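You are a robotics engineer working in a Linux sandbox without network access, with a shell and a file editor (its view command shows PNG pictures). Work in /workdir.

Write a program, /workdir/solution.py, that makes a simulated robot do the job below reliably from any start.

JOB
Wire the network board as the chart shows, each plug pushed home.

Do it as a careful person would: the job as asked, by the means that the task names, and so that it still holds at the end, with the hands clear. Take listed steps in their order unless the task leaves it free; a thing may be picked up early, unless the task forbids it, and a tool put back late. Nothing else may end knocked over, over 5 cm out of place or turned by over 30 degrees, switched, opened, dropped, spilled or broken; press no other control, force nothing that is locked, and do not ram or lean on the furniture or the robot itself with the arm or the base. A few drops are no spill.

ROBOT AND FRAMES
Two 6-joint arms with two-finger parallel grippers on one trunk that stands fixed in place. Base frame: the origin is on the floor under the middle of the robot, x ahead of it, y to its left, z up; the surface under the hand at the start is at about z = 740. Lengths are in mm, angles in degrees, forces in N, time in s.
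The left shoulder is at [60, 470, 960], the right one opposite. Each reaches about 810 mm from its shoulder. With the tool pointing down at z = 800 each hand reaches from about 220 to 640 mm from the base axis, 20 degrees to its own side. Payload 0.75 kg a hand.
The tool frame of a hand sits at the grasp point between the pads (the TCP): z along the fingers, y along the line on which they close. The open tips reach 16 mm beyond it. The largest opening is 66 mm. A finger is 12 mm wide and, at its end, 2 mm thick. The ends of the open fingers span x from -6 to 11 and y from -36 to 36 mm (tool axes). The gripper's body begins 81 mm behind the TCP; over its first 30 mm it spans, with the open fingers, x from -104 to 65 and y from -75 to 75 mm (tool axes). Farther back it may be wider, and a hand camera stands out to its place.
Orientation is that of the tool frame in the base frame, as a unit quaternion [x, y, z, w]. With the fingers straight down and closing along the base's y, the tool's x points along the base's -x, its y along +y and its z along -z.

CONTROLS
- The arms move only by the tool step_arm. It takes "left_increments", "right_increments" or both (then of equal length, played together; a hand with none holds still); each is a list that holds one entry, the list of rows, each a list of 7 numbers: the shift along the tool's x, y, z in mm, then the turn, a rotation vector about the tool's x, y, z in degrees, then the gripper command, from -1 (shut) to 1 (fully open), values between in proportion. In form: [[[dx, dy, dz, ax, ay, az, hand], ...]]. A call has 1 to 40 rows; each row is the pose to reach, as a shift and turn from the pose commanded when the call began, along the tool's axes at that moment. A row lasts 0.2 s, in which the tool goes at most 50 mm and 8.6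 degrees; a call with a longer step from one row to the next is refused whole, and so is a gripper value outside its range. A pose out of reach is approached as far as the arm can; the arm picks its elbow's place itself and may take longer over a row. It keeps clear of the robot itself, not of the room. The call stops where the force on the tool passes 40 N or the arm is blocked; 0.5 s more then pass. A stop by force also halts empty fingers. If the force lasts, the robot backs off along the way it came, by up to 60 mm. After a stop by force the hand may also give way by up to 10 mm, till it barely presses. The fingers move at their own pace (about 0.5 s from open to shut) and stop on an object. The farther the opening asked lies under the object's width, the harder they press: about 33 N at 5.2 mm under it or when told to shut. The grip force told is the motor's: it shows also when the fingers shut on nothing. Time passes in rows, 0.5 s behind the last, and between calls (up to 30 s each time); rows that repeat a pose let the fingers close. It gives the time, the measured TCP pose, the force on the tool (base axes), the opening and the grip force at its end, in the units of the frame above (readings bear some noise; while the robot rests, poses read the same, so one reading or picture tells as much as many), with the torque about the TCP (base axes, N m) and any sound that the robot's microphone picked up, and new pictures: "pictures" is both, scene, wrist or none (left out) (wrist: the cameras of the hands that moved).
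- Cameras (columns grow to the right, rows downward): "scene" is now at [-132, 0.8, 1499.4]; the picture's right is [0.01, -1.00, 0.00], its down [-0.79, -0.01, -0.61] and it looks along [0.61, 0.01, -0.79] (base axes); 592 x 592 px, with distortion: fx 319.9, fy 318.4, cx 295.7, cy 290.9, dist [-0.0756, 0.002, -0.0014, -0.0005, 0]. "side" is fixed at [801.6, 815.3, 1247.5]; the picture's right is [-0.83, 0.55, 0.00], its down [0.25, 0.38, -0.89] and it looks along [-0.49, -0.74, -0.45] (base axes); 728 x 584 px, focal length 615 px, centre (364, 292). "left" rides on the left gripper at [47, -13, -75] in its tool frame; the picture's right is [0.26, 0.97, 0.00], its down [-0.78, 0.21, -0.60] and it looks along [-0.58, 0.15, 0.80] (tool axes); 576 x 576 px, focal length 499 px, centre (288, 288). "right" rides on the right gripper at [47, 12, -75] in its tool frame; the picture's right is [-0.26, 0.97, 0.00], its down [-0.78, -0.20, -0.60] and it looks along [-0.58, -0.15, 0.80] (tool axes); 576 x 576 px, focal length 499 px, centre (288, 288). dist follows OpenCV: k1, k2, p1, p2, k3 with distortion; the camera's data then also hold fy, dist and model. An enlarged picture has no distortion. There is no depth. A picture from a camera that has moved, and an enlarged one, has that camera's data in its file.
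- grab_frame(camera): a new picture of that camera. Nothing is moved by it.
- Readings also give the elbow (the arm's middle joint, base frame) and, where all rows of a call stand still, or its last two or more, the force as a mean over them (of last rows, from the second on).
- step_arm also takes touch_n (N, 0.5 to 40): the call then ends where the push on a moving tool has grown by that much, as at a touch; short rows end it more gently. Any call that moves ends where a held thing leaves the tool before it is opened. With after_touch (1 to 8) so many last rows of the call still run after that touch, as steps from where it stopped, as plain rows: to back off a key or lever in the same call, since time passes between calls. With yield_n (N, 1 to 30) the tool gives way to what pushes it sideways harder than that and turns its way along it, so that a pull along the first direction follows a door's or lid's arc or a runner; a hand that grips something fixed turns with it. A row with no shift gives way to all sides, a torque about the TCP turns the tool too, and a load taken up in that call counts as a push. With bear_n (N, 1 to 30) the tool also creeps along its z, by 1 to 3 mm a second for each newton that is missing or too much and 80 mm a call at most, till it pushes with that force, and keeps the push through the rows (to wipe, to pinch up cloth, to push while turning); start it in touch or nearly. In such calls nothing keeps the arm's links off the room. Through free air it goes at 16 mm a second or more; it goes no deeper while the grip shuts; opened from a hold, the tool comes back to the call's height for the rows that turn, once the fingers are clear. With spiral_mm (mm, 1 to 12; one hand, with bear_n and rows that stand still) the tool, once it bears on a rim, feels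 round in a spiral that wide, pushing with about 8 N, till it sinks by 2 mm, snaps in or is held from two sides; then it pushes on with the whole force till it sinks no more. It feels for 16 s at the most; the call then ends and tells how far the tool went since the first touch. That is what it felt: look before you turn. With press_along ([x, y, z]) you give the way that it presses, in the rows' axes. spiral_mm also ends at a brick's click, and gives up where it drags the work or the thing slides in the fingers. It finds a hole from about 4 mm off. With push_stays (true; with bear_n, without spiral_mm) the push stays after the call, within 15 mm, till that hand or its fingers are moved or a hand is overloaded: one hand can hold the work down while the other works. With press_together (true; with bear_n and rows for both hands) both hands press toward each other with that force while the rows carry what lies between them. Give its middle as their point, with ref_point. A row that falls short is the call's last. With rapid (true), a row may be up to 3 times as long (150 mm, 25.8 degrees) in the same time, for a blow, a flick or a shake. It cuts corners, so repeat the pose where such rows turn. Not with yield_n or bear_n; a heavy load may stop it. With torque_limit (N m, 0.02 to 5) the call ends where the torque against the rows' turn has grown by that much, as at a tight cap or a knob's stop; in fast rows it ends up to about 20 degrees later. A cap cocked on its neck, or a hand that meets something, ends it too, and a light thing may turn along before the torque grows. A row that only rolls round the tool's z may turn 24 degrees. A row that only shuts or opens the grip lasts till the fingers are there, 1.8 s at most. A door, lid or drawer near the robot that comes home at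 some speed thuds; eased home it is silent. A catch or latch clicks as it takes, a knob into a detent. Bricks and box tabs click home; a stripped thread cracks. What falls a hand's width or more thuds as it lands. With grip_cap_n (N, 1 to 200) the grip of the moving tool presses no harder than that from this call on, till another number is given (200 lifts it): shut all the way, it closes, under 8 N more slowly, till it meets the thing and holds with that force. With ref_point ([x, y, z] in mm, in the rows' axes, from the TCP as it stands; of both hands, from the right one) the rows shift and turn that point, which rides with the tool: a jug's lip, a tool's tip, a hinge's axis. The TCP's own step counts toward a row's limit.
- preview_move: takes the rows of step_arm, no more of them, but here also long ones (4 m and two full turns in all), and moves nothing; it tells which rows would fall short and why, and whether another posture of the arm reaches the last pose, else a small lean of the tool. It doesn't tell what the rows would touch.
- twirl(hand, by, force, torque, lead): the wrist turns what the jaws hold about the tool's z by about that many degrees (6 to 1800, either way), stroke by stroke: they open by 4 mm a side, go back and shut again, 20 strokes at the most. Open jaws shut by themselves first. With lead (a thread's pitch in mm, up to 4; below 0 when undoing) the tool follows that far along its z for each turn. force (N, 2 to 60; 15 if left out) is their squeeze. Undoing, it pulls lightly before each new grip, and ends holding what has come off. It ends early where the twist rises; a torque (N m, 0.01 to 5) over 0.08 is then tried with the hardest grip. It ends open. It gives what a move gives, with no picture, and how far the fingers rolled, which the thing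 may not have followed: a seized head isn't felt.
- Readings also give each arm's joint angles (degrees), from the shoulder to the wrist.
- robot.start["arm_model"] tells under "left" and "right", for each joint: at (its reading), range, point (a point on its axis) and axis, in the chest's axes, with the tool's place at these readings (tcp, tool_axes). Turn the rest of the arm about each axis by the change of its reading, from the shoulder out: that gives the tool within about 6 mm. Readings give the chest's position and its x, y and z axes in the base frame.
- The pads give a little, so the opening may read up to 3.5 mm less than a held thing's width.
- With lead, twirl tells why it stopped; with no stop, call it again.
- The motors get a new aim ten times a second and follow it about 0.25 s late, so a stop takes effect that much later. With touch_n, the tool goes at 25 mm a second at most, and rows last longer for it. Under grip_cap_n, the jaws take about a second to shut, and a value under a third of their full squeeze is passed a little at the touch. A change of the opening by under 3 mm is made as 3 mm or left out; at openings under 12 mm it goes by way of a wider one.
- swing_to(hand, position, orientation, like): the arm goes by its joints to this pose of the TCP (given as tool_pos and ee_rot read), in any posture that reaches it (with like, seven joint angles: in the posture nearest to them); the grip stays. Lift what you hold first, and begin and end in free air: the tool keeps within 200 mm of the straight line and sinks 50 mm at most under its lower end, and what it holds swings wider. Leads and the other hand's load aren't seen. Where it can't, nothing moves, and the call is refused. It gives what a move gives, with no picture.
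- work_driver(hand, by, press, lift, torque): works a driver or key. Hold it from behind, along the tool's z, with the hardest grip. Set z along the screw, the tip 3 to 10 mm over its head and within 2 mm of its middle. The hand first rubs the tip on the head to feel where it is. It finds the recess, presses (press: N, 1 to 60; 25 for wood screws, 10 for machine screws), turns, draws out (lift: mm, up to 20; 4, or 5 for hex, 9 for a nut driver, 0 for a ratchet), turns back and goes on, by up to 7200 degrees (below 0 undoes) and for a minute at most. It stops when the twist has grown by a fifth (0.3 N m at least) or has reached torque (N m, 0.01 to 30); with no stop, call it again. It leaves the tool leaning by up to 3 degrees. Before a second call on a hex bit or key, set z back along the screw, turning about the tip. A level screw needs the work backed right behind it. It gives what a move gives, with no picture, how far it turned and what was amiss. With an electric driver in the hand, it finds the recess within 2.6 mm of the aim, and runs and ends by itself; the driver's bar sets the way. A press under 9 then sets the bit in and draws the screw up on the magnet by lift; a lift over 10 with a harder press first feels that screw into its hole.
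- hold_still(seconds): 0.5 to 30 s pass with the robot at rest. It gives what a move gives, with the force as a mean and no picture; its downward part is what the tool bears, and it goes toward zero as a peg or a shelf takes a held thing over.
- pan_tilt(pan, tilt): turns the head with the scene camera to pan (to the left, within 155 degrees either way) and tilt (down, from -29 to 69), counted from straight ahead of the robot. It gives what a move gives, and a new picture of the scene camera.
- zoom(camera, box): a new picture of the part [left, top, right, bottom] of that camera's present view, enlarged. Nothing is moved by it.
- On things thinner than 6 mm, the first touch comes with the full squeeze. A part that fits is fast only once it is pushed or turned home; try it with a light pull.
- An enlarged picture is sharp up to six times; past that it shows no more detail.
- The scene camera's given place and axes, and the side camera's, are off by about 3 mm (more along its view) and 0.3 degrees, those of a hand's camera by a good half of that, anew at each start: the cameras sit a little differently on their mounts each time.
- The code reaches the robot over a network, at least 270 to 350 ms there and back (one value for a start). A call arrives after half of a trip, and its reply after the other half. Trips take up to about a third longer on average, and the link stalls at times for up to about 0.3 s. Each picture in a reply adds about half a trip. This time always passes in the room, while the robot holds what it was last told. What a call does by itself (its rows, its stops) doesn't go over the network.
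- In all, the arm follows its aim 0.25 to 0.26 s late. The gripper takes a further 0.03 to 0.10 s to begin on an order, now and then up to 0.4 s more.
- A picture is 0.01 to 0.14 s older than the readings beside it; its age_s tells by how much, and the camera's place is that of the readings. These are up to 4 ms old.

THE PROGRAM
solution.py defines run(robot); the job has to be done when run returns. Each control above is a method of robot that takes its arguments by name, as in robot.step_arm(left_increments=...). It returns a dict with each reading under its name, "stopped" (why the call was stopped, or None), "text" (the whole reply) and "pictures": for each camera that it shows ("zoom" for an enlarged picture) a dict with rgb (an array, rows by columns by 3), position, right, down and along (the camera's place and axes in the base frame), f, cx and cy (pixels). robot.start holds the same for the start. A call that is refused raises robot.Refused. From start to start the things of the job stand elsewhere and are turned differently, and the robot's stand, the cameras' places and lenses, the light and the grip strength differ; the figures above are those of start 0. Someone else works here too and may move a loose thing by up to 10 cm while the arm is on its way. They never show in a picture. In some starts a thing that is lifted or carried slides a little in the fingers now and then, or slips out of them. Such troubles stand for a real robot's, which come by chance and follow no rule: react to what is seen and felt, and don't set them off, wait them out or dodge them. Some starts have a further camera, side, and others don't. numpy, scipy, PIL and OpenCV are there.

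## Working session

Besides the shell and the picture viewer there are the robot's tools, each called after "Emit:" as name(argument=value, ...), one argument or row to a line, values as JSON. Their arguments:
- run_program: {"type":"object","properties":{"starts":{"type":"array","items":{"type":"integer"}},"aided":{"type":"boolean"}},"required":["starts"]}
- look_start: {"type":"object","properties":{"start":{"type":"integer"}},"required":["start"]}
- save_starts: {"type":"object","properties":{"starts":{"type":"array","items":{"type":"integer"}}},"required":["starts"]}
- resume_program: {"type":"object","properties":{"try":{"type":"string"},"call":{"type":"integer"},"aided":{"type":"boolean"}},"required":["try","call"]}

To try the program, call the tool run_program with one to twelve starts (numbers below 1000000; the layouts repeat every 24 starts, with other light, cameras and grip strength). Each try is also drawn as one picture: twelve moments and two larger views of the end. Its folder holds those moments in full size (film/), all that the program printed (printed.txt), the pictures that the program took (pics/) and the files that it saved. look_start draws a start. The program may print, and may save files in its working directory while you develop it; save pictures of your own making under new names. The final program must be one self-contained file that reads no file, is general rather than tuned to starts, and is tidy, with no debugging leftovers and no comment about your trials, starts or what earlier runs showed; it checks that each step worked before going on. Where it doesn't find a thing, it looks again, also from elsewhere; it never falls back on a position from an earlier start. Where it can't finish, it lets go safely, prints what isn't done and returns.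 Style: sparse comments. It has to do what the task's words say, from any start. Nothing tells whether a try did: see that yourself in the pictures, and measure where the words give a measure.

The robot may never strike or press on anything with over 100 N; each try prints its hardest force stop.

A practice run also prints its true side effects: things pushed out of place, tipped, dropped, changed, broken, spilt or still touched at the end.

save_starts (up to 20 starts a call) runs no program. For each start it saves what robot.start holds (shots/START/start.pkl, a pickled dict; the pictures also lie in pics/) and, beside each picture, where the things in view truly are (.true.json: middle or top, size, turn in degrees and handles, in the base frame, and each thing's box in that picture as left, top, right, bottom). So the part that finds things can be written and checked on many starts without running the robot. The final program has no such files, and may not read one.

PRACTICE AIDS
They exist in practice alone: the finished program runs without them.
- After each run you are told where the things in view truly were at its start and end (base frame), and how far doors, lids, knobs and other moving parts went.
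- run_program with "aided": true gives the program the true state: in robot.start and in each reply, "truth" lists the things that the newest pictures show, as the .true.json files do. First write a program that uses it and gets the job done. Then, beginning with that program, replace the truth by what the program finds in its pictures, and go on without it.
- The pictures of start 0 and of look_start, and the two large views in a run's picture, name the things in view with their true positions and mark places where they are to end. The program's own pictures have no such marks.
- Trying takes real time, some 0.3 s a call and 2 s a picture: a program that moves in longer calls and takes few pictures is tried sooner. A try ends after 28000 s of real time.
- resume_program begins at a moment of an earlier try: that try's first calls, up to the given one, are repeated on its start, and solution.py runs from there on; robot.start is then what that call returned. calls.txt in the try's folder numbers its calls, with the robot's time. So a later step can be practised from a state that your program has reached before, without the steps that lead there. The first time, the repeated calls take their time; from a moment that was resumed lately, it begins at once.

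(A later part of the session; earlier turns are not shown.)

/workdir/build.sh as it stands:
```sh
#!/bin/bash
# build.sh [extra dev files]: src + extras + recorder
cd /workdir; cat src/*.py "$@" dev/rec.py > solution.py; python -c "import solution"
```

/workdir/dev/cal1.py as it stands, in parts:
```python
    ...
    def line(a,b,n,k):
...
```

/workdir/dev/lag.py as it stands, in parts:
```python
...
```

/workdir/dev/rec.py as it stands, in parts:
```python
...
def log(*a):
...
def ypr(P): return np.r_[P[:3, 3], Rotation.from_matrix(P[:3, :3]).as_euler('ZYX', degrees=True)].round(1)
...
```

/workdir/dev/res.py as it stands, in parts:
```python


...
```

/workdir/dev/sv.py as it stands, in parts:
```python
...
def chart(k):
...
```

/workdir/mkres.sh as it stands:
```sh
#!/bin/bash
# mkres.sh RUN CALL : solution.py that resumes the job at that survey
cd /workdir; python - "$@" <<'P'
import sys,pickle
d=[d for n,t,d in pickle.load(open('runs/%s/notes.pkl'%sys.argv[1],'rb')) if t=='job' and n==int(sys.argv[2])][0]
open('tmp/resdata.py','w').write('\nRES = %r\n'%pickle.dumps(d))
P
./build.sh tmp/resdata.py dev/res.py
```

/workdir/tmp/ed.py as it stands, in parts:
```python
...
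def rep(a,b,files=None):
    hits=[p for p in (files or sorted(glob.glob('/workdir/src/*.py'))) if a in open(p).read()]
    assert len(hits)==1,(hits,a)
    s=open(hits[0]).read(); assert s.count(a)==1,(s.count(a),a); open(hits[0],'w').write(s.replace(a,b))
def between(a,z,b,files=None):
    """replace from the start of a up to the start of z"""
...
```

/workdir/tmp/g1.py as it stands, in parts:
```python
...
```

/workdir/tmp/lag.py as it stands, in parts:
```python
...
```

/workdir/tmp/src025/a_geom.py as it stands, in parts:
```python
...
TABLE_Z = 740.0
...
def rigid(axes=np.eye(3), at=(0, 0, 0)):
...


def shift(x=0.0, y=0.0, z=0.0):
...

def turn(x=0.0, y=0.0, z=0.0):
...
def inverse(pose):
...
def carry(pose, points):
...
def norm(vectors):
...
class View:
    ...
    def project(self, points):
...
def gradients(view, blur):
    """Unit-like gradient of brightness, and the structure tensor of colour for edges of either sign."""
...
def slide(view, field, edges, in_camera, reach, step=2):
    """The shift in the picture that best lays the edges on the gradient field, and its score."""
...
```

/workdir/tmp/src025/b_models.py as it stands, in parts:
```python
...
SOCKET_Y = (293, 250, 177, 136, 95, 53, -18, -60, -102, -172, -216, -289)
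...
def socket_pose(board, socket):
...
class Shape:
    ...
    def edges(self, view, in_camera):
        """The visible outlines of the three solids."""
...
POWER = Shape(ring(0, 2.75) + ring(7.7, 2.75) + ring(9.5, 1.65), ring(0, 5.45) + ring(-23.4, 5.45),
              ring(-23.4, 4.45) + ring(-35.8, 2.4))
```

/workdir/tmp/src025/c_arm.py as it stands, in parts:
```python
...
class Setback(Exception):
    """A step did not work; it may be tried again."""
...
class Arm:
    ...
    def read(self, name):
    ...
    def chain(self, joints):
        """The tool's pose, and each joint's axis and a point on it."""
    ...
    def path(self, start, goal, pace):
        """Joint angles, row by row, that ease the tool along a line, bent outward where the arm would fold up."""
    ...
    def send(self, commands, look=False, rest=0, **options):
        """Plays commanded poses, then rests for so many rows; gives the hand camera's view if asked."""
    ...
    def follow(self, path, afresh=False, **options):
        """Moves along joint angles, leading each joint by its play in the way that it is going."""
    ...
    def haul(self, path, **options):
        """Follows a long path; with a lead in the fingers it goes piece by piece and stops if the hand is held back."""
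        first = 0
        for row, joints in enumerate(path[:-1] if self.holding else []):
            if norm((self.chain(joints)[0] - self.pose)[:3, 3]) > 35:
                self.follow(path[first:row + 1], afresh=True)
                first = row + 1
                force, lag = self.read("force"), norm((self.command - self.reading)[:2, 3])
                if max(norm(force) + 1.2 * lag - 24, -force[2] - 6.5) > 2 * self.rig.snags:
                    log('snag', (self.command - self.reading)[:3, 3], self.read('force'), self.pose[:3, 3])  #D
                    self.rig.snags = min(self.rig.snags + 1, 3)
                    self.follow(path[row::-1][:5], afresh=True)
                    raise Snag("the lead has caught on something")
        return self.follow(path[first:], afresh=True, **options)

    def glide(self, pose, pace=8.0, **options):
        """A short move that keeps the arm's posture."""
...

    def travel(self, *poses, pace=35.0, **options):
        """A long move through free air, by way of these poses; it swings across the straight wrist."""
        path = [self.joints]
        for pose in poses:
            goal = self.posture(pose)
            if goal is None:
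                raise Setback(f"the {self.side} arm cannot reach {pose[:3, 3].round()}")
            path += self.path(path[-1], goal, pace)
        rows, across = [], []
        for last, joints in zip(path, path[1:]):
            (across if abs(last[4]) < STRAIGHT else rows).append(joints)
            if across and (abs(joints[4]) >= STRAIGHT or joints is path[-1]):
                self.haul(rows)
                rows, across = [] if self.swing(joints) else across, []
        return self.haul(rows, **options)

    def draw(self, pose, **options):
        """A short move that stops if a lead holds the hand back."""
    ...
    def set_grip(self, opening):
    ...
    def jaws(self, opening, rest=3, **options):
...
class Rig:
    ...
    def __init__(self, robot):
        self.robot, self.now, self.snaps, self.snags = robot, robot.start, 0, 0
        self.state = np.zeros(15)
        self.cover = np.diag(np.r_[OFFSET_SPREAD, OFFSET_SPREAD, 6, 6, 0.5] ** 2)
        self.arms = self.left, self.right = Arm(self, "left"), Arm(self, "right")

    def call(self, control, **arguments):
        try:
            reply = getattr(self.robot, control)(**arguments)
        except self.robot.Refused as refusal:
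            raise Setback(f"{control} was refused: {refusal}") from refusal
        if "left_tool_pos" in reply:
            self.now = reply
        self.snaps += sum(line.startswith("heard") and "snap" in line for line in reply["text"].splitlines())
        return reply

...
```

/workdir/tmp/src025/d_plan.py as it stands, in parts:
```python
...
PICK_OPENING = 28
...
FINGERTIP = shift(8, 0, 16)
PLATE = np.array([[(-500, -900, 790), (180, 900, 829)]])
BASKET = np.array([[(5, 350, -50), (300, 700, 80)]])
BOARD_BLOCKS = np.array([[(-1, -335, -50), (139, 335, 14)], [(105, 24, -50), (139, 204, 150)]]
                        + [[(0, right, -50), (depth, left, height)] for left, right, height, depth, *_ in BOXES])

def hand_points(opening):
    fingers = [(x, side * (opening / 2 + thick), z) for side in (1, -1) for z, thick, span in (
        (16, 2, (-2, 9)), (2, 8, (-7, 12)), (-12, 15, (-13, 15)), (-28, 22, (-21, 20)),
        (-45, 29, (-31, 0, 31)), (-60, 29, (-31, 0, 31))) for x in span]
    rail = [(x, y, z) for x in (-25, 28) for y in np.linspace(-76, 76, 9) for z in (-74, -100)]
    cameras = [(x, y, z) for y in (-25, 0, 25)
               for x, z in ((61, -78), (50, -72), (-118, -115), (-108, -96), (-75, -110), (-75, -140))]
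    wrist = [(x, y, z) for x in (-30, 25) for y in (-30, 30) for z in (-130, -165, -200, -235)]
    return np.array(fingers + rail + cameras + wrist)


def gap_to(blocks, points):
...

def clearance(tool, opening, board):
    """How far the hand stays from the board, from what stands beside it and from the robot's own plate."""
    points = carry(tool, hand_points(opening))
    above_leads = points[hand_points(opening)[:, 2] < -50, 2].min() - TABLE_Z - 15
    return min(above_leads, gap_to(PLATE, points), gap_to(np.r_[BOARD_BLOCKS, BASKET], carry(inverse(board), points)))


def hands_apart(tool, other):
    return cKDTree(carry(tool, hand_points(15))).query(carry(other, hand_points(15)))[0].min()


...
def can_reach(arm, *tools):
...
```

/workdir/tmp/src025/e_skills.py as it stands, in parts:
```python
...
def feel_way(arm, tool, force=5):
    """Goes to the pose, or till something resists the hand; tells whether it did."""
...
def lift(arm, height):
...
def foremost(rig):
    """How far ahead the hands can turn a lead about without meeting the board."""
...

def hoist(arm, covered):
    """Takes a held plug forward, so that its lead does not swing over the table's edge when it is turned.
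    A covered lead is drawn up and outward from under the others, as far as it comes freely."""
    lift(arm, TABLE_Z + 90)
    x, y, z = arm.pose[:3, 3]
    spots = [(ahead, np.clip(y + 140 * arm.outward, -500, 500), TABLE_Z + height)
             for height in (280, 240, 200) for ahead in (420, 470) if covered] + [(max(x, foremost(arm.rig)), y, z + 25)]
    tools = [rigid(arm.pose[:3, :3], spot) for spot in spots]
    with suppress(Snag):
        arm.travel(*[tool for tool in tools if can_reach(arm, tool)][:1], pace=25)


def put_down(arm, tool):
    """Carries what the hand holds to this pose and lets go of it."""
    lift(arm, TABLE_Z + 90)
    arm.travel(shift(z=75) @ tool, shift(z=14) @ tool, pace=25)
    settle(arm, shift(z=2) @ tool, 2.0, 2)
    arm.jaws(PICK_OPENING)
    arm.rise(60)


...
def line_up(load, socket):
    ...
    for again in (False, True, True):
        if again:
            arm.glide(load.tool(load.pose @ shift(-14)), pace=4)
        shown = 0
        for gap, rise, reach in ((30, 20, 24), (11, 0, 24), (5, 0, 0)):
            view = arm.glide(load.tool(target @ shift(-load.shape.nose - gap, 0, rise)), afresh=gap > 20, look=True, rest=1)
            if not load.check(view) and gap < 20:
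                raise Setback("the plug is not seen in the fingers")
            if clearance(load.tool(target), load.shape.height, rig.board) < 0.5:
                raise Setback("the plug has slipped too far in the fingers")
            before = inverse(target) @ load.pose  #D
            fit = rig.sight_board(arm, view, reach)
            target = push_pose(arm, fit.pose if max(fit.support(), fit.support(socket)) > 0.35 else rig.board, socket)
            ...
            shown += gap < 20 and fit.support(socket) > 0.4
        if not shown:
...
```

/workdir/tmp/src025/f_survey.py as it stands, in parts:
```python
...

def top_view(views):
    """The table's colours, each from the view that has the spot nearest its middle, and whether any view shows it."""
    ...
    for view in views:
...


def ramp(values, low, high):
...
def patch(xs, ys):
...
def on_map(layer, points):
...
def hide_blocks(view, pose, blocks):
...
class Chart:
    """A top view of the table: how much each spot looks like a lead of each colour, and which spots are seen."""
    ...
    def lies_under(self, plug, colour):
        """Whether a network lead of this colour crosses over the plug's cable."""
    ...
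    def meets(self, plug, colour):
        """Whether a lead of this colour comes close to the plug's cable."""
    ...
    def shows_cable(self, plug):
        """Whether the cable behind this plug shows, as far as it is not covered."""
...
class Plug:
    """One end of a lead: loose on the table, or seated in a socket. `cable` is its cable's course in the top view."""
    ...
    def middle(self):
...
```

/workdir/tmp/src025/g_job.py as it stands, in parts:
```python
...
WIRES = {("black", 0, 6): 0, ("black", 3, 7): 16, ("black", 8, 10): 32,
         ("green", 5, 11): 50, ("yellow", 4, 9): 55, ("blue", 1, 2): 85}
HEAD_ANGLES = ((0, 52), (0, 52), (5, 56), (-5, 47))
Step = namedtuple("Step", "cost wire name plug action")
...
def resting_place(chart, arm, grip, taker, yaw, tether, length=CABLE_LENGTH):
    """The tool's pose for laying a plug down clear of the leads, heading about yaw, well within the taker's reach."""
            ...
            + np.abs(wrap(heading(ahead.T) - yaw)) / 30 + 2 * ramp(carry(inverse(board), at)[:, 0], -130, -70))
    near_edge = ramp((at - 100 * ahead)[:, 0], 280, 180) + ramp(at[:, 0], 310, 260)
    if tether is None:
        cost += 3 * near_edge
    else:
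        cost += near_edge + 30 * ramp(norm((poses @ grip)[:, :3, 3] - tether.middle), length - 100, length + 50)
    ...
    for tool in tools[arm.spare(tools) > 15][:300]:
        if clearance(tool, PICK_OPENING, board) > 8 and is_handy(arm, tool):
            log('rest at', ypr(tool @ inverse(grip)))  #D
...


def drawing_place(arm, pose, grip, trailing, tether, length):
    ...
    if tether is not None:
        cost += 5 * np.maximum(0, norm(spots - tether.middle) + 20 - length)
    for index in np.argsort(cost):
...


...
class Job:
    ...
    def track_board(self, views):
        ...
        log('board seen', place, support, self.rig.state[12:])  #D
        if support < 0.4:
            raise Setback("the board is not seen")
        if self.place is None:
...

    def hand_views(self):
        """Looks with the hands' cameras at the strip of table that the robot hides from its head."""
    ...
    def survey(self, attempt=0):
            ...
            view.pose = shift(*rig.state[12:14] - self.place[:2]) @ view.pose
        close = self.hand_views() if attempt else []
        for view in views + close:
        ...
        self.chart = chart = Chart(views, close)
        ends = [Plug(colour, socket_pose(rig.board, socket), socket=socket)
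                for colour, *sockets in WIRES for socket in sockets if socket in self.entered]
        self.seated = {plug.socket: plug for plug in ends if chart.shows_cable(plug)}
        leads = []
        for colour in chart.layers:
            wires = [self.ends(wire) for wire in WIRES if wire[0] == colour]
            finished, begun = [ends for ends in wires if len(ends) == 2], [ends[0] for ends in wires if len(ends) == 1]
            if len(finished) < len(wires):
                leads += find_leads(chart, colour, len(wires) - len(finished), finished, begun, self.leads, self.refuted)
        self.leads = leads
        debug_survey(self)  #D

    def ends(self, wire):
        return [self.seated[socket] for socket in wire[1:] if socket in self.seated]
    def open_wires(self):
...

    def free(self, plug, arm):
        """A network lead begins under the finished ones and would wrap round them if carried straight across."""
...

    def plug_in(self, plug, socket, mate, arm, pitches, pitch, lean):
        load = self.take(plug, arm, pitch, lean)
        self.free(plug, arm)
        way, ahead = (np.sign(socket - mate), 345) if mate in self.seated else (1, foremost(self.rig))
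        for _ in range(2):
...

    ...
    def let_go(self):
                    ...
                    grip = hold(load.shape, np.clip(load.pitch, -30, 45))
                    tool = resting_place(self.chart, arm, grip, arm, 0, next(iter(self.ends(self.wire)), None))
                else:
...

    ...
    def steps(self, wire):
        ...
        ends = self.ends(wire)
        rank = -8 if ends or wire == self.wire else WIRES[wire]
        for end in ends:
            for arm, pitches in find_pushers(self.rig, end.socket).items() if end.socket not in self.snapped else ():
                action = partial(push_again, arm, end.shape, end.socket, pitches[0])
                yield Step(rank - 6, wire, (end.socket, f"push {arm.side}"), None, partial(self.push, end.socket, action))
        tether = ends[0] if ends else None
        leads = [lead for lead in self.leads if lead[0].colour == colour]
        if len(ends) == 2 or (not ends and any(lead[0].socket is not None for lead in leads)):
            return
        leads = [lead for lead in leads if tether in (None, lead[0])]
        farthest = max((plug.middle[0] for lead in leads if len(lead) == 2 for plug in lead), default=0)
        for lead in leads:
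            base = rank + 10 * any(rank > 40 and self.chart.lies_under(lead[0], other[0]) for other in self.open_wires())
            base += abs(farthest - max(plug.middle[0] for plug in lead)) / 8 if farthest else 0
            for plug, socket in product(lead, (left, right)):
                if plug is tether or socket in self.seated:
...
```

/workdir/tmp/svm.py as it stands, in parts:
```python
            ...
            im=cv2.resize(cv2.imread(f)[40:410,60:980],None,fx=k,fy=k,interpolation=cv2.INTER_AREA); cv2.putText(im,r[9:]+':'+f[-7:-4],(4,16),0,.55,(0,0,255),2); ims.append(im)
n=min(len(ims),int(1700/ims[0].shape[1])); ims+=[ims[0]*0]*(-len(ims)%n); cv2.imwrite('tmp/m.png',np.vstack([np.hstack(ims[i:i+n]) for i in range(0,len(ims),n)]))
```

```bash
cd /workdir && sed -i 's#./build.sh tmp/resdata.py dev/res.py#./build.sh tmp/resdata.py dev/res.py "${@:3}"#' mkres.sh && cat > dev/x2.py <<'E'


def take_cable(arm, tool):
    arm.set_grip(PICK_OPENING)
    log('target', ypr(tool), (tool @ FINGERTIP)[:3, 3])
    arm.travel(shift(z=100) @ tool, shift(z=25) @ tool, look=True, rest=1)
    feel_way(arm, shift(z=-12) @ tool)
    arm.send([], rest=1, look=True)
    log('down', (arm.pose @ FINGERTIP)[:3, 3], arm.read('force'))
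    arm.jaws(0, rest=4, look=True)
    log('shut', (arm.pose @ FINGERTIP)[:3, 3], arm.read('force'), arm.read('opening'))
    arm.draw(arm.pose @ shift(z=-30), look=True, rest=1)
    raise ValueError('end')
E
./mkres.sh 025_start131 560 dev/x2.py; grep -n "" runs/025_start131/calls.txt | sed -n '1,8p' | cut -c1-100; tail -1 runs/025_start131/calls.txt; grep "^\[560 " runs/025_start131/log.txt | cut -c1-60 | head -1; wc -l runs/025_start131/calls.txt
```

```text
1:1 3.2 s step_arm
2:2 8.0 s step_arm
3:3 9.5 s pan_tilt
4:4 9.9 s zoom
5:5 10.5 s zoom
6:6 10.9 s zoom
7:7 11.4 s zoom
8:8 21.7 s step_arm
644 1767.1 s step_arm
[560 1499s] survey [0, 3, 5, 6, 7, 8, 10] [] blu c-0 457,345
644 runs/025_start131/calls.txt
```

Emit:
resume_program(
  try="025_start131",
  call=560,
)

```text
start 131: the program ran to its end; ended at 1581 s after 27 calls; force stops 0; side effects: none; picture: runs/026_start131/film.png
truly, at the start (base frame, mm): network board middle [575.0, -58.0, 815.0], turned -89.0 degrees; blue network lead middle [418.0, 209.0, 744.0]; network plug middle [452.0, 337.0, 747.0], turned -47.0 degrees; network plug middle [489.0, 322.0, 747.0], turned -3.0 degrees; yellow network lead middle [376.0, 213.0, 750.0]; network plug middle [349.0, 342.0, 747.0], turned 36.0 degrees; network plug middle [388.0, 345.0, 747.0], turned 10.0 degrees; green network lead middle [257.0, 209.0, 751.0]; network plug middle [246.0, 341.0, 747.0], turned 27.0 degrees; network plug middle [286.0, 339.0, 747.0], turned 20.0 degrees; black power lead middle [339.0, -327.0, 743.0]; power plug middle [324.0, -196.0, 745.0], turned 0.0 degrees; power plug middle [364.0, -196.0, 745.0], turned 0.0 degrees; black power lead middle [334.0, -344.0, 744.0]; power plug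 middle [251.0, -244.0, 745.0], turned 33.0 degrees; power plug middle [285.0, -222.0, 745.0], turned 33.0 degrees
truly, at the end (base frame, mm): network board middle [575.0, -58.0, 815.0], turned -89.0 degrees; blue network lead middle [418.0, 209.0, 744.0]; network plug middle [452.0, 337.0, 747.0], turned -113.0 degrees; network plug middle [489.0, 322.0, 747.0], turned -2.0 degrees; yellow network lead middle [376.0, 213.0, 747.0]; network plug middle [349.0, 342.0, 748.0], turned 94.0 degrees; network plug middle [388.0, 345.0, 747.0], turned 13.0 degrees; green network lead middle [281.0, -29.0, 726.0]; network plug middle [182.0, -24.0, 552.0], turned -48.0 degrees; network plug middle [493.0, -7.0, 774.0], turned -88.0 degrees; black power lead middle [417.0, -76.0, 759.0]; power plug middle [491.0, 76.0, 774.0], turned -87.0 degrees; power plug middle [495.0, -119.0, 774.0], turned -86.0 degrees; black power lead middle [431.0, -279.0, 753.0]; power plug middle [498.0, -275.0, 774.0], turned -89.0 degrees; power plug middle [496.0, -162.0, 774.0], turned -86.0 degrees
Traceback (most recent call last):
  File "solution.py", line 1899, in run
    try: _main(REC)
         ~~~~~^^^^^
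  File "solution.py", line 1852, in main
    job.work(); job.let_go(); print(len(job.snapped & set(job.seated)), 'home')
    ~~~~~~~~^^
  File "solution.py", line 1814, in work
    step.action()
    ~~~~~~~~~~~^^
  File "solution.py", line 1720, in drag
    take_cable(arm, tool)
    ~~~~~~~~~~^^^^^^^^^^^
  File "solution.py", line 1865, in take_cable
    raise ValueError('end')
ValueError: end
```

```bash
cd /workdir; grep -E "target|down|shut|stopped|draw" runs/026_start131/log.txt | cut -c1-200; cat > tmp/mp.py <<'E'
"""mp.py scale cols files... -> tmp/m.png"""
import sys,cv2,numpy as np
k=float(sys.argv[1]); n=int(sys.argv[2]); ims=[]
for f in sys.argv[3:]:
    im=cv2.imread(f); im=cv2.resize(im,None,fx=k,fy=k,interpolation=cv2.INTER_AREA) if not ims else cv2.resize(im,ims[0].shape[1::-1],interpolation=cv2.INTER_AREA)
    cv2.putText(im,f.split('/')[-1][:-4],(4,16),0,.5,(0,0,255),2); ims.append(im)
ims+=[ims[0]*0]*(-len(ims)%n); cv2.imwrite('tmp/m.png',np.vstack([np.hstack(ims[i:i+n]) for i in range(0,len(ims),n)]))
E
python tmp/mp.py .6 4 $(ls runs/026_start131/pics/*.png | tail -4)
```

```text
[21 1557s] draw to [ 397.7 -237.6  750.   134.2    0.     0. ] 177 288
[21 1557s] target [226.2 -60.7 757.9 -20.1  30.  180. ] [225.22 -60.37 740.  ]
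[24 1576s]   >> stopped in row 16 (right hand): the force on the tool changed by as much as was asked; the commanded pose now lies on the row's line, as far along as the tool got
[25 1577s] down [226.11 -60.   745.24] [-0.1 -2.1  2.7]
[26 1579s] shut [226.94 -59.97 744.65] [ 0.7  0.2 -0.1] 0.0
```

View /workdir/tmp/m.png

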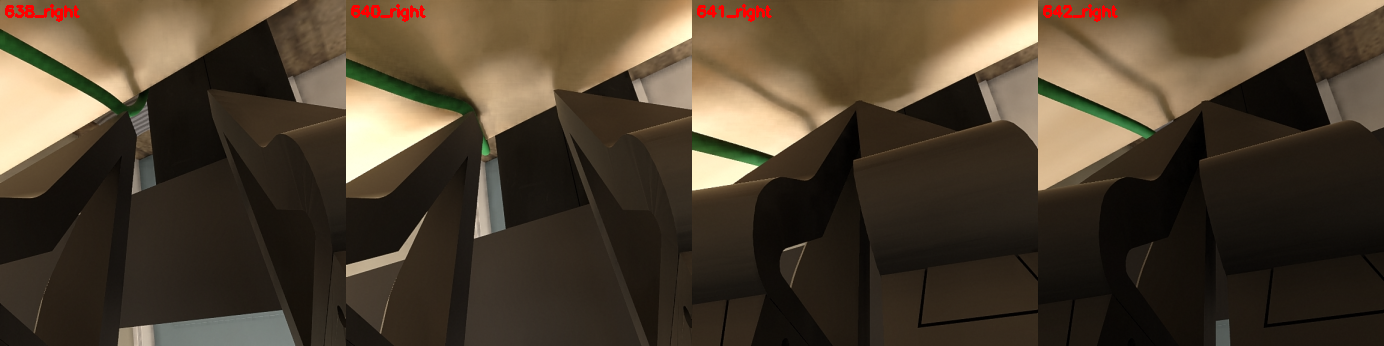

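```bash
cd /workdir; python tmp/svm.py .58 025_start123 336 644 025_start129 320 643
```

```text
(no output)
```

View /workdir/tmp/m.png

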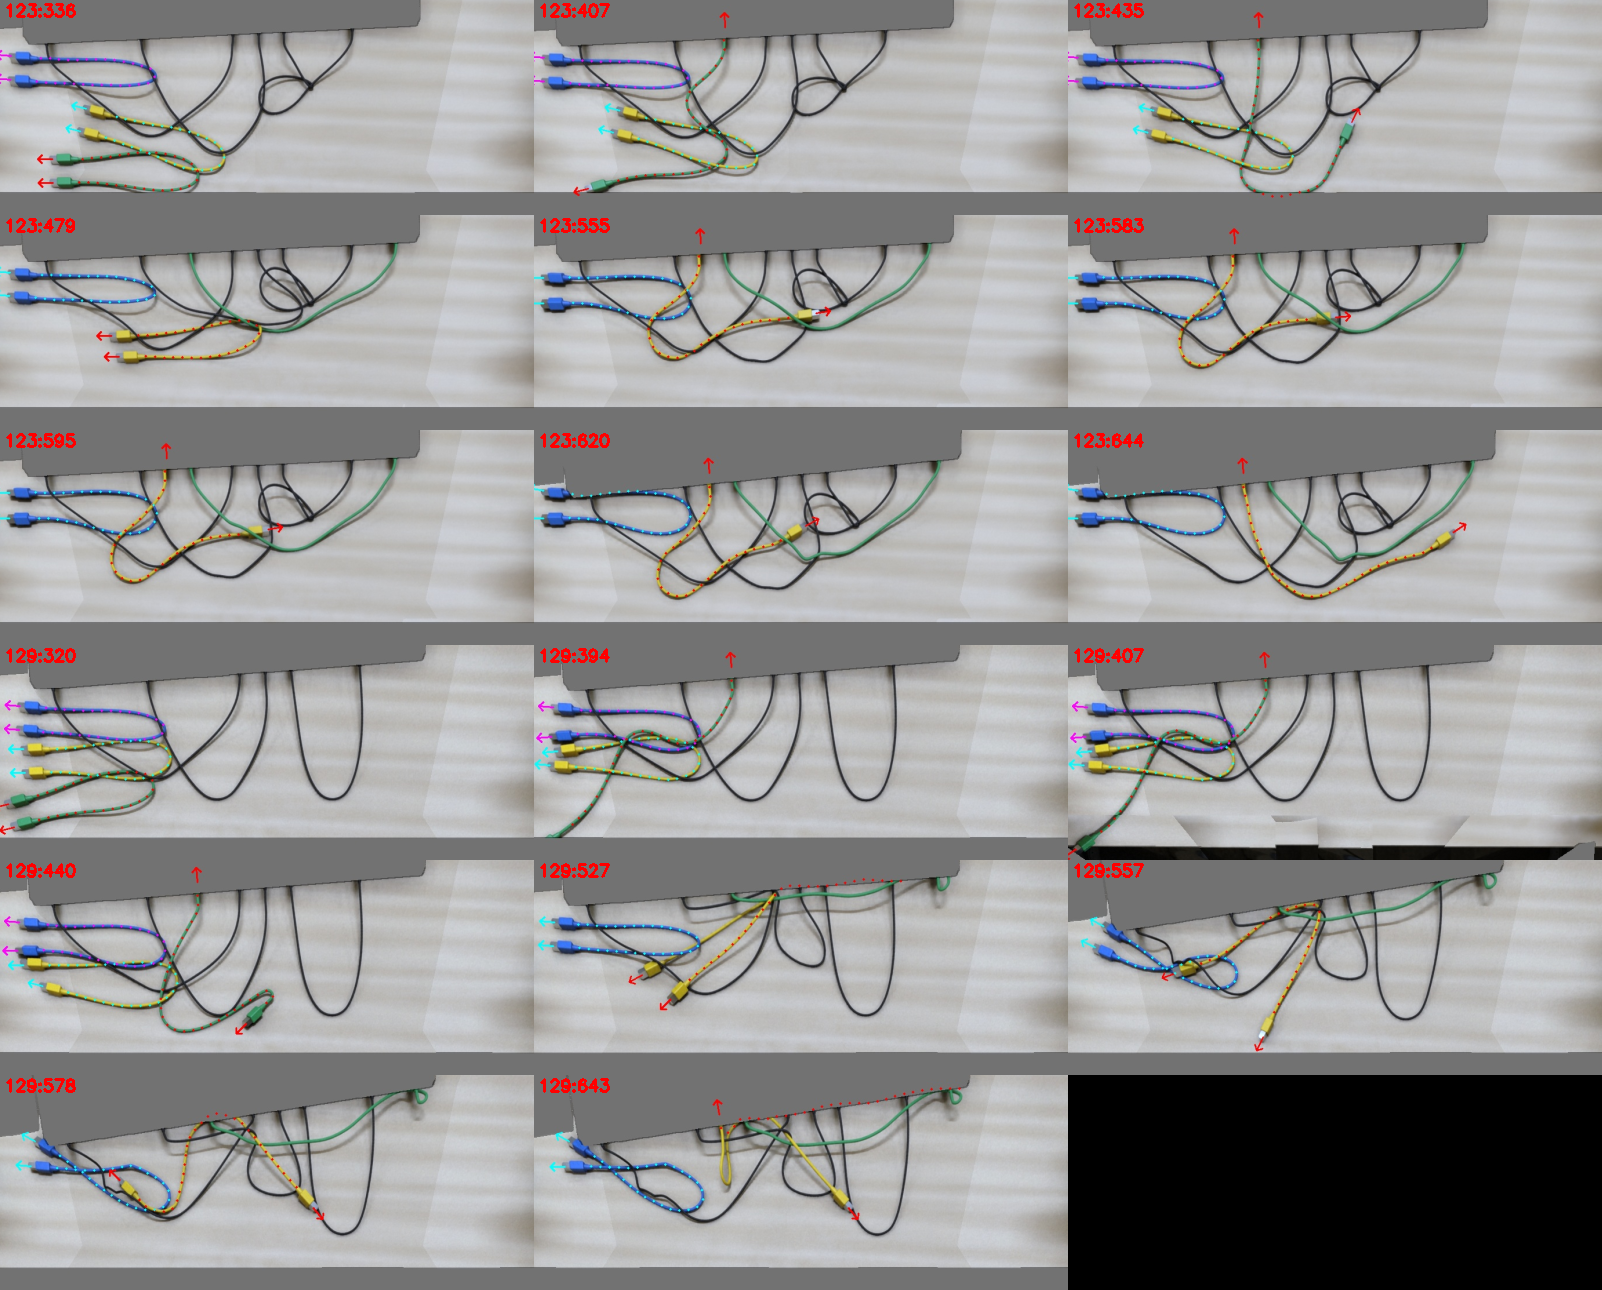

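```bash
cd /workdir; tmp/rg 025_start123 790 870 '=====|stopped|snag|pop|locate|draw|rest' 130 | head -24; python tmp/g1.py 025_start123 793 025_start123 814 | cut -c1-420; tmp/rg 025_start127 625 674 'push|creep|board |>>|first' 125 | awk 'NR<12 || NR%2==0' | head -34; python tmp/svm.py .58 025_start123 790 790 025_start123 844 888 025_start127 580 674
```

```text
[790] ===== 1 plug in left -5.88 0 [429 363 50.] [1, 2, 'left', 30, -8]
[791] locate [0.44, 0.48, 0.44, 0.45, 0.42, 0.77] [1.0, 0.82, 0.39] 94 [2.4 -2.8 0.7 -1.8 -1.7 159.6]
[792] locate [0.42, 0.41, 0.46, 0.49, 0.41, 0.45, 0.48, 0.47, 0.5, 0.41, 0.43, 0.4, 0.48, 0.42, 0.45, 0.76, 0.79, 0.74] [0.9
[792] locate [0.58] [0.42, 0.85, 0.06] 229 [0 0.1 -0.4 0.5 1.5 -1.3]
[793] >> stopped in row 4 (left hand): the force on the tool passed its limit at 49 N 
[793] SETBACK stopped in row 4 (left hand): the force on the tool passed its limit at 49 N 
[800] ===== 1 plug in left -5.75 1 [429 363 50.] [1, 2, 'left', 30, -8]
[801] locate [0.48, 0.59, 0.53, 0.54, 0.64, 0.89] [0.75, 0.98, 0.68] 97 [2.4 -2.7 0 -1.7 -1.3 159.9]
[802] locate [0.49, 0.44, 0.54, 0.47, 0.41, 0.42, 0.51, 0.48, 0.51, 0.45, 0.44, 0.44, 0.41, 0.38, 0.41, 0.71, 0.71, 0.58] [0
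[802] locate [0.45] [0.38, 0.58, 0.12] 231 [-0.3 -0.4 -0.6 -1 2.2 -1 ]
[803] >> stopped in row 4 (left hand): the force on the tool passed its limit at 50 N 
[803] SETBACK stopped in row 4 (left hand): the force on the tool passed its limit at 50 N 
[810] ===== 1 pull -1.79 0 [429 362 50.] ['left', 30, 0, 'left']
[810] rest at [332 330 747 50 0 0.]
[811] locate [0.9, 0.51, 0.48, 0.62, 0.5, 0.87] [1.0, 0.93, 0.65] 97 [2.9 -2.1 1.2 -1.4 -1.6 -17.6]
[812] locate [0.64, 0.75, 0.33, 0.43, 0.44, 0.42, 0.5, 0.51, 0.57, 0.43, 0.45, 0.59, 0.5, 0.48, 0.46, 0.62, 0.75, 0.67] [0.8
[812] locate [0.58] [0.44, 0.83, 0.06] 219 [-0.4 -0.4 -0.4 -2 1.3 2.8]
[814] >> stopped in row 7 (left hand): the force on the tool passed its limit at 42 N 
[814] SETBACK stopped in row 7 (left hand): the force on the tool passed its limit at 42 N 
[821] ===== 1 tow 0.81 0 [429 362 50.] ['left', 40, 0, 'left', 0]
[821] rest at [320 330 747 50 0 0.]
[822] locate [0.63, 0.46, 0.55, 0.62, 0.5, 0.81] [1.0, 0.8, 0.6] 94 [4.5 -2 0.8 -1.6 -2 159.2]
[823] locate [0.42, 0.59, 0.46, 0.43, 0.46, 0.47, 0.42, 0.5, 0.45, 0.51, 0.52, 0.53, 0.44, 0.45, 0.48, 0.62, 0.75, 0.62] [1.
[823] locate [0.59] [0.47, 0.77, 0] 213 [-0.2 -0.3 -0.2 -1.5 0.9 1.5]
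025_start123 left [405. 341. 780.] [485.5  41.6   6. ] [483.8  41.8   5.8] clear 27.2 plate 112.6 [([-13.0, -28.0, -12.0], [-27.0, 290.0, 59.0], np.float64(27.2)), ([-7.0, -22.0, 2.0], [-29.0, 295.0, 43.0], np.float64(29.0)), ([-2.0, -16.0, 16.0], [-30.0, 299.0, 27.0], np.float64(29.6))] low [([9.0, 16.0, 16.0], np.float64(18.0)), ([9.0, -16.0, 16.0], np.float64(22.0))]
025_start123 left [412. 334. 779.] [485.5  41.6   6. ] [483.8  41.8   5.8] clear 25.3 plate 124.1 [([-13.0, -21.0, -12.0], [-25.0, 287.0, 55.0], np.float64(25.3)), ([-21.0, -28.0, -28.0], [-22.0, 281.0, 73.0], np.float64(25.7)), ([-7.0, -14.0, 2.0], [-28.0, 293.0, 40.0], np.float64(28.2))] low [([9.0, 8.0, 16.0], np.float64(19.0)), ([9.0, -8.0, 16.0], np.float64(19.0))]
[637] first sight 0.38
[639] >> stopped in row 4 (left hand): the force on the tool changed by as much as was asked
[640] board 0.38 0.44 9 [-44.1 0.7 16.8 0.3 17.9 -0.1] [-45 0.7 16.7 0.2 17.9 -0.1]
[641] board 0.27 0 0 [-20.2 2.8 4.9 0 -0.1 0.7] [-19.2 2.9 5.1 0.1 -0.1 0.7]
[642] board 0.4 1 8 [-18 -1.4 -0.7 0.2 0.1 -0.2] [-19.9 -2.3 -1.5 0.2 0.3 -0.2]
[643] creep [-16.67 -0.68 0.14] [-2.7 -1.8 2.5]
[644] creep [-14.9 1.27 -0.2 ] [-4.5 -2.1 1.6]
[645] creep [-12.21 -0.56 -0.82] [-4.3 -2.8 2.2]
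[646] creep [-8.51 02 -0.1 ] [-4 -3.1 2.9]
[648] push 4 [-7.6 -0.3 -0.4 0 0.1 0.1] [-2 -1 -0.] [0 0 0.] [0.3 0.3 0.2] [-2 5 28.]
[649] push 8 [-6.6 -0.4 -1.5 -0.1 0.2 0.2] [-6 2 -0.] [0 0 -0.] [0.2 0.3 0.2] [-1 5 28.]
[650] push 12 [-6.3 -0.3 -3.6 -0.5 0.4 0.1] [-11 1 -1.] [0 0 -0.] [0.3 0.6 0.2] [4 2 25.]
[652] push 16 [-2.9 -0.3 -4.2 -0.1 0.1 0.1] [-10 2 -1.] [0 1 -0.] [0.2 0.6 0.2] [3 4 26.]
[654] push 20 [2.3 -0.8 -2.7 0 0.1 -0.3] [-16 0 0.] [0 2 -1.] [0.2 0.7 0 ] [11 0 28.]
[656] push 24 [3.9 -1 -3.6 -0.3 0.1 -0.6] [-23 -1 3.] [0 2 -1.] [-0.8 0.5 -0.3] [6 6 27.]
[658] push 28 [10.9 -1.6 -2.5 -0.3 -0.2 -0.5] [-20 2 0.] [0 2 -1.] [-2.9 -1 0 ] [9 5 28.]
[674] board seen [523.34 -79.93 3.68] 0.41 [508.23 -79.02 0.58]
```

View /workdir/tmp/m.png

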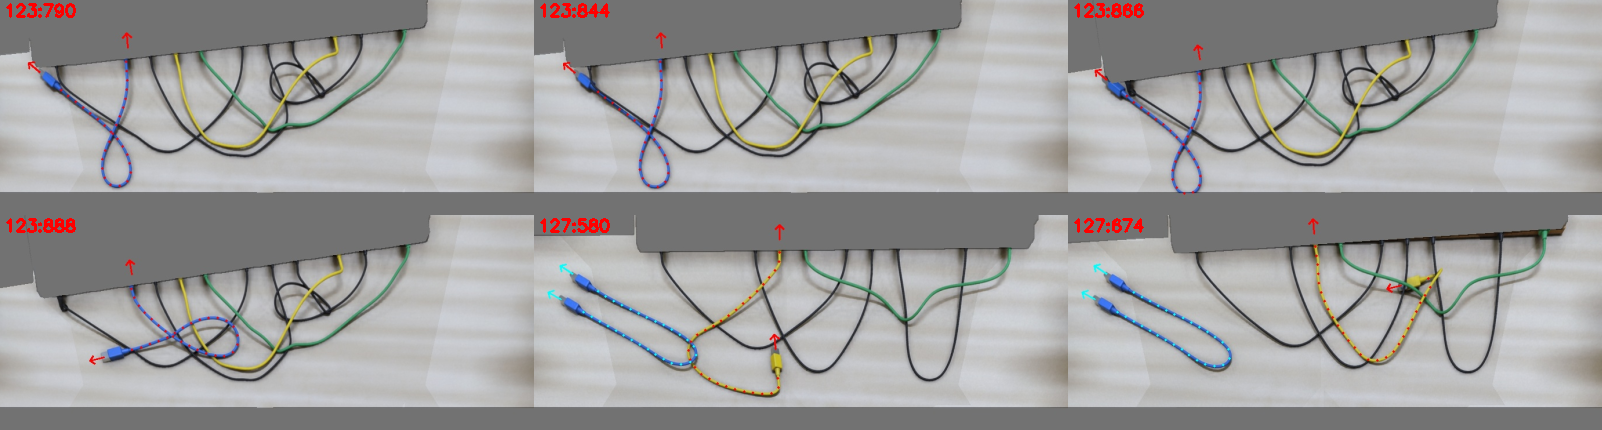

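```bash
cd /workdir; cat runs/02[0-5]_*/log.txt | grep -o "heard.*" | sort | uniq -c; cat > tmp/p17.py <<'E'
from ed import *
rep('("blue", 1, 2): 85}','("blue", 1, 2): 100}')
# finer guard
between('        first = 0\n        for row, joints in enumerate(path[:-1]',"                    log('snag'",'''        first, strain = 0, -10
        for row, joints in enumerate(path[:-1] if self.holding else []):
            if norm((self.chain(joints)[0] - self.pose)[:3, 3]) > (26 if strain < -5 else 10):
                self.follow(path[first:row + 1], afresh=True)
                first = row + 1
                force, lag = self.read("force"), norm((self.command - self.reading)[:2, 3])
                strain = max(norm(force) + 1.2 * lag - 24, 3 * (-force[2] - 6.5))
                if strain > 2 * self.rig.snags:
''')
rep('''            path += self.path(path[-1], goal, pace)
''','''            path += self.path(path[-1], goal, 14 if self.holding else 40)
''')
rep('def travel(self, *poses, pace=35.0, **options):','def travel(self, *poses, **options):')
import re,glob
for p in glob.glob('/workdir/src/*.py'):
    s=open(p).read(); t=re.sub(r'(travel\(.*), pace=\d+',r'\1',s); open(p,'w').write(t)
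# seated plugs as obstacles, pops
rep('''        self.robot, self.now, self.snaps, self.snags = robot, robot.start, 0, 0
''','''        self.robot, self.now, self.filled = robot, robot.start, []
        self.snaps = self.pops = self.snags = 0
''')
rep('''        self.snaps += sum(line.startswith("heard") and "snap" in line for line in reply["text"].splitlines())
''','''        heard = " ".join(line for line in reply["text"].splitlines() if line.startswith("heard"))
        self.snaps += "snap" in heard
        self.pops += "pop" in heard
''')
between('def clearance(','def hands_apart','''def clearance(tool, opening, rig, plugs=True):
    """How far the hand stays from the board and the plugs in it, from what stands beside it and from the robot's plate."""
    points = carry(tool, hand_points(opening))
    above_leads = points[hand_points(opening)[:, 2] < -50, 2].min() - TABLE_Z - 15
    blocks = np.r_[BOARD_BLOCKS, BASKET, PLUG_BLOCKS[rig.filled if plugs else []]]
    return min(above_leads, gap_to(PLATE, points), gap_to(blocks, carry(inverse(rig.board), points)))


''')
rep('''

def hand_points(''','''PLUG_BLOCKS = np.array([[(-48, y - 9, -50), (0, y + 9, 41)] for y in SOCKET_Y])


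def hand_points(''')
rep('load.shape.height, rig.board) < 0.5','load.shape.height, rig, plugs=False) < 0.5')
for p in glob.glob('/workdir/src/*.py'):
    s=open(p).read(); t=re.sub(r'(clearance\(.*?, (?:arm|self)\.rig)\.board\)',r'\1)',s).replace('clearance(tool, PICK_OPENING, board)','clearance(tool, PICK_OPENING, arm.rig)'); open(p,'w').write(t)
rep('''def top_view(views):''','''def sticks_out(views, plug):
    """How far a plug shows out of its socket."""
    view = min(views, key=lambda view: norm(view.project(plug.middle) - len(view.rgb) / 2))
    pose, field = plug.pose @ turn(x=90), gradients(view, 1.5)
    poses = [inverse(view.pose) @ pose @ shift(-out) for out in range(-2, 13)]
    return np.argmax([slide(view, field, plug.shape.edges(view, pose), pose, 1)[0] for pose in poses]) - 2


def top_view(views):''')
rep('''        if support < 0.4:
            raise Setback("the board is not seen")''','''        if support < (0.4 if self.place is None or norm(place - self.place) > 40 else 0.28):
            raise Setback("the board is not seen")''')
between('        close = self.hand_views() if attempt','        leads = []\n','''        ends = [Plug(colour, socket_pose(rig.board, socket), socket=socket)
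                for colour, *sockets in WIRES for socket in sockets if socket in self.entered]
        proud = {plug.socket: sticks_out(views, plug) for plug in ends if rig.pops}
        close = self.hand_views() if attempt else []
        for view in views + close:
            for pose, blocks in ((shift(5), PLATE), (rig.board, BOARD_BLOCKS), (rig.board @ shift(25), BASKET)):
                hide_blocks(view, pose, blocks)
        self.chart = chart = Chart(views, close)
        self.seated = {plug.socket: plug for plug in ends if chart.shows_cable(plug)}
        if rig.pops and self.snapped:
            self.snapped.remove(max(self.snapped, key=lambda socket: proud[socket] if socket in self.seated else 99))
        rig.filled, rig.pops = list(self.seated), 0
''')
# hoist / stretch
between('def hoist(arm, covered):','def put_down','''def hoist(arm, spots):
    """Takes what the hand holds to the first of these spots that is within reach, as far as the lead comes freely."""
    lift(arm, TABLE_Z + 90)
    tools = [rigid(arm.pose[:3, :3], spot) for spot in spots]
    with suppress(Snag):
        arm.travel(*[tool for tool in tools if can_reach(arm, tool)][:1])


''')
between('    def free(self','    def plug_in','''    def is_under(self, lead):
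        return any(self.chart.lies_under(lead[0], colour) for colour, *_ in self.open_wires())

    def free(self, plug, arm, tether):
        """A network lead begins under the finished ones and would wrap round them if carried straight across.
        It is drawn out by its first plug; if it is linked to another or would slide over the table's edge,
        it is pulled straight by its second. A loose lead goes forward before it is turned, to stay on the table."""
        if plug.shape is POWER:
            return
        (x, y, _), lead = plug.middle, next(lead for lead in self.leads if plug in lead)
        spots = [] if tether else [(max(x, foremost(self.rig)), y, TABLE_Z + 115)]
        covered = plug.colour not in self.freed and any(self.chart.meets(plug, end.colour) for end in self.seated.values())
        safe = len(lead) == 2 and not self.is_under(lead) and min(carry(end.pose, (150, 0, 0))[0] for end in lead) > 230
        if covered and arm is self.rig.left and tether:
            spots = [tether.middle + (-130, 370, up) for up in (170, 110)]
        elif covered and arm is self.rig.left and safe:
            spots[:0] = [(ahead, min(y + 140, 500), TABLE_Z + up) for up in (280, 240, 200) for ahead in (420, 470)]
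        log('free', covered, safe, spots[:1])  #D
        hoist(arm, spots)
        if tether or safe or not covered:
            self.freed.add(plug.colour)

''')
rep('''        self.free(plug, arm)
        way''','''        self.free(plug, arm, self.seated.get(mate))
        way''')
rep('''        self.free(plug, arm)
        put_down''','''        self.free(plug, arm, tether)
        put_down''')
rep('''        rank = -8 if ends or wire == self.wire else WIRES[wire]
''','''        leads = [lead for lead in self.leads if lead[0].colour == colour]
        rank = -8 if ends or wire == self.wire else WIRES[wire]
        if colour != "black" and any(map(self.is_under, leads)):  # linked leads are both made fast before either crosses
            rank = 80 - 10 * (wire == self.wire) if ends else rank + 10
''')
rep('''        tether = ends[0] if ends else None
        leads = [lead for lead in self.leads if lead[0].colour == colour]
''','''        tether = ends[0] if ends else None
''')
rep('yield Step(rank - 6, wire,','yield Step(-14, wire,')
between('            base = rank + 10 * any','            for plug, socket in product(lead','''            base = rank + (abs(farthest - max(plug.middle[0] for plug in lead)) / 8 if farthest else 0)
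''')
# drag
between('def take_cable(arm, tool):','    feel_way(arm, shift(z=-12)','''def take_cable(arm, colour, pose, grip):
    """Finds the cable with the hand's camera, near this pose on the table, and lifts it."""
    arm.set_grip(56)
    layer = Chart([arm.travel(shift(z=100) @ pose @ grip, shift(z=40) @ pose @ grip, look=True, rest=1)]).layers[colour]
    found, aside = max((on_map(layer, carry(pose @ shift(y=aside) @ turn(z=yaw), patch(range(-12, 13, 2), (-2, 0, 2)))).mean()
                        - abs(aside) / 100, aside) for aside in range(-24, 25) for yaw in (-24, -12, 0, 12, 24))
    log('cable seen', found, aside)  #D
    if found < 0.15:
        raise Setback("the cable is not where it was seen")
    tool = pose @ shift(y=aside) @ grip
    arm.set_grip(PICK_OPENING)
    arm.glide(shift(z=15) @ tool)
''')
rep('''                    take_cable(arm, tool)
''','''                    take_cable(arm, colour, pose @ shift(z=-7), grip)
                    if tether and trailing > 90:
                        hoist(arm, [tether.middle + (back, 0, np.clip(length - 80, 60, 170)) for back in (-70, -120)])
''')
rep('norm(spots - tether.middle) + 20 - length)','norm(spots - tether.middle) + 50 - length)')
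# lay down as taken
rep('''                    tool = resting_place(self.chart, arm, grip, arm, 0, next(iter(self.ends(self.wire)), None))''','''                    tool = resting_place(self.chart, arm, grip, arm, 70, next(iter(self.ends(self.wire)), None))''')
rep('near_edge = ramp((at - 100 * ahead)[:, 0], 280, 180)','near_edge = ramp((at - 100 * ahead)[:, 0], 280, 180)')
rep('''        cost += 3 * near_edge
''','''        cost += 3 * near_edge + 3 * ramp((at - 250 * ahead)[:, 0], 260, 140)
''')
E
PYTHONPATH=tmp python tmp/p17.py && ./build.sh && grep -n "clearance(" src/*.py | grep -v "def " | grep -o "clearance(.*" | cut -c1-90; grep -n "^def slide" -A22 src/a_geom.py; grep -n "^def gradients" -A10 src/a_geom.py
```

```text
      2 heard: pop
    448 heard: snap
      3 heard: thud
      1 heard: thud, thud
      1 heard: thud, thud, thud
clearance(tool, PICK_OPENING, arm.rig)
clearance(shift(z=20) @ tool, 0, arm.rig) > 15):
clearance(over(behind, 2), opening, arm.rig) < 0 and not depth:
clearance(over(0, 0, tilt), opening, arm.rig) > 2:
clearance(load.tool(target), load.shape.height, rig, plugs=False) < 0.5:
clearance(tool, PICK_OPENING, arm.rig) > 8 and is_handy(arm, tool):
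clearance(tool, PICK_OPENING, arm.rig) > 8 and is_handy(arm, tool):
clearance(at, PICK_OPENING, self.rig) > 8 and can_reach(arm, at)
203:def slide(view, field, edges, in_camera, reach, step=2):
204-    """The shift in the picture that best lays the edges on the gradient field, and its score."""
205-    at, normal = edges.seen(view, in_camera)
206-    field, reach = field[:, ::step, ::step], int(reach / step)
207-    at = np.rint(at / step).astype(int)
208-    near = ((at >= -reach) & (at < np.array(field.shape[:0:-1]) + reach)).all(1)
209-    padded = np.pad(field, ((0, 0), (2 * reach, 2 * reach), (2 * reach, 2 * reach)))
210-    score = np.zeros((2 * reach + 1, 2 * reach + 1), np.float32)
211-    for (col, row), (a, b), sign in zip(at[near] + reach, normal[near].tolist(), edges.sign[near].tolist()):
212-        patch = padded[:, row:row + 2 * reach + 1, col:col + 2 * reach + 1]
213-        if sign:
214-            score += sign * a * patch[0] + sign * b * patch[1]
215-        else:
216-            score += 0.7 * (a * a - b * b) * patch[2] + 1.4 * a * b * patch[3]
217-    row, col = np.unravel_index(score.argmax(), score.shape)
218-    return float(score.max()), (np.array([col, row]) - reach) * step
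192:def gradients(view, blur):
193-    """Unit-like gradient of brightness, and the structure tensor of colour for edges of either sign."""
194-    colour = np.log(cv2.GaussianBlur(view.rgb, (0, 0), blur) + 15)
195-    gx, gy = (cv2.Sobel(colour, -1, *order) / 8 for order in ((1, 0), (0, 1)))
196-    free = cv2.erode(view.free, np.ones((5, 5)))
197-    power = (gx ** 2 + gy ** 2).mean(2) + (0.025 / blur) ** 2
198-    signed = [g.mean(2) / np.sqrt(power) for g in (gx, gy)]
199-    unsigned = [(gx * gx - gy * gy).mean(2) / power, 2 * (gx * gy).mean(2) / power]
200-    return np.stack(signed + unsigned) * free
201-
202-
```

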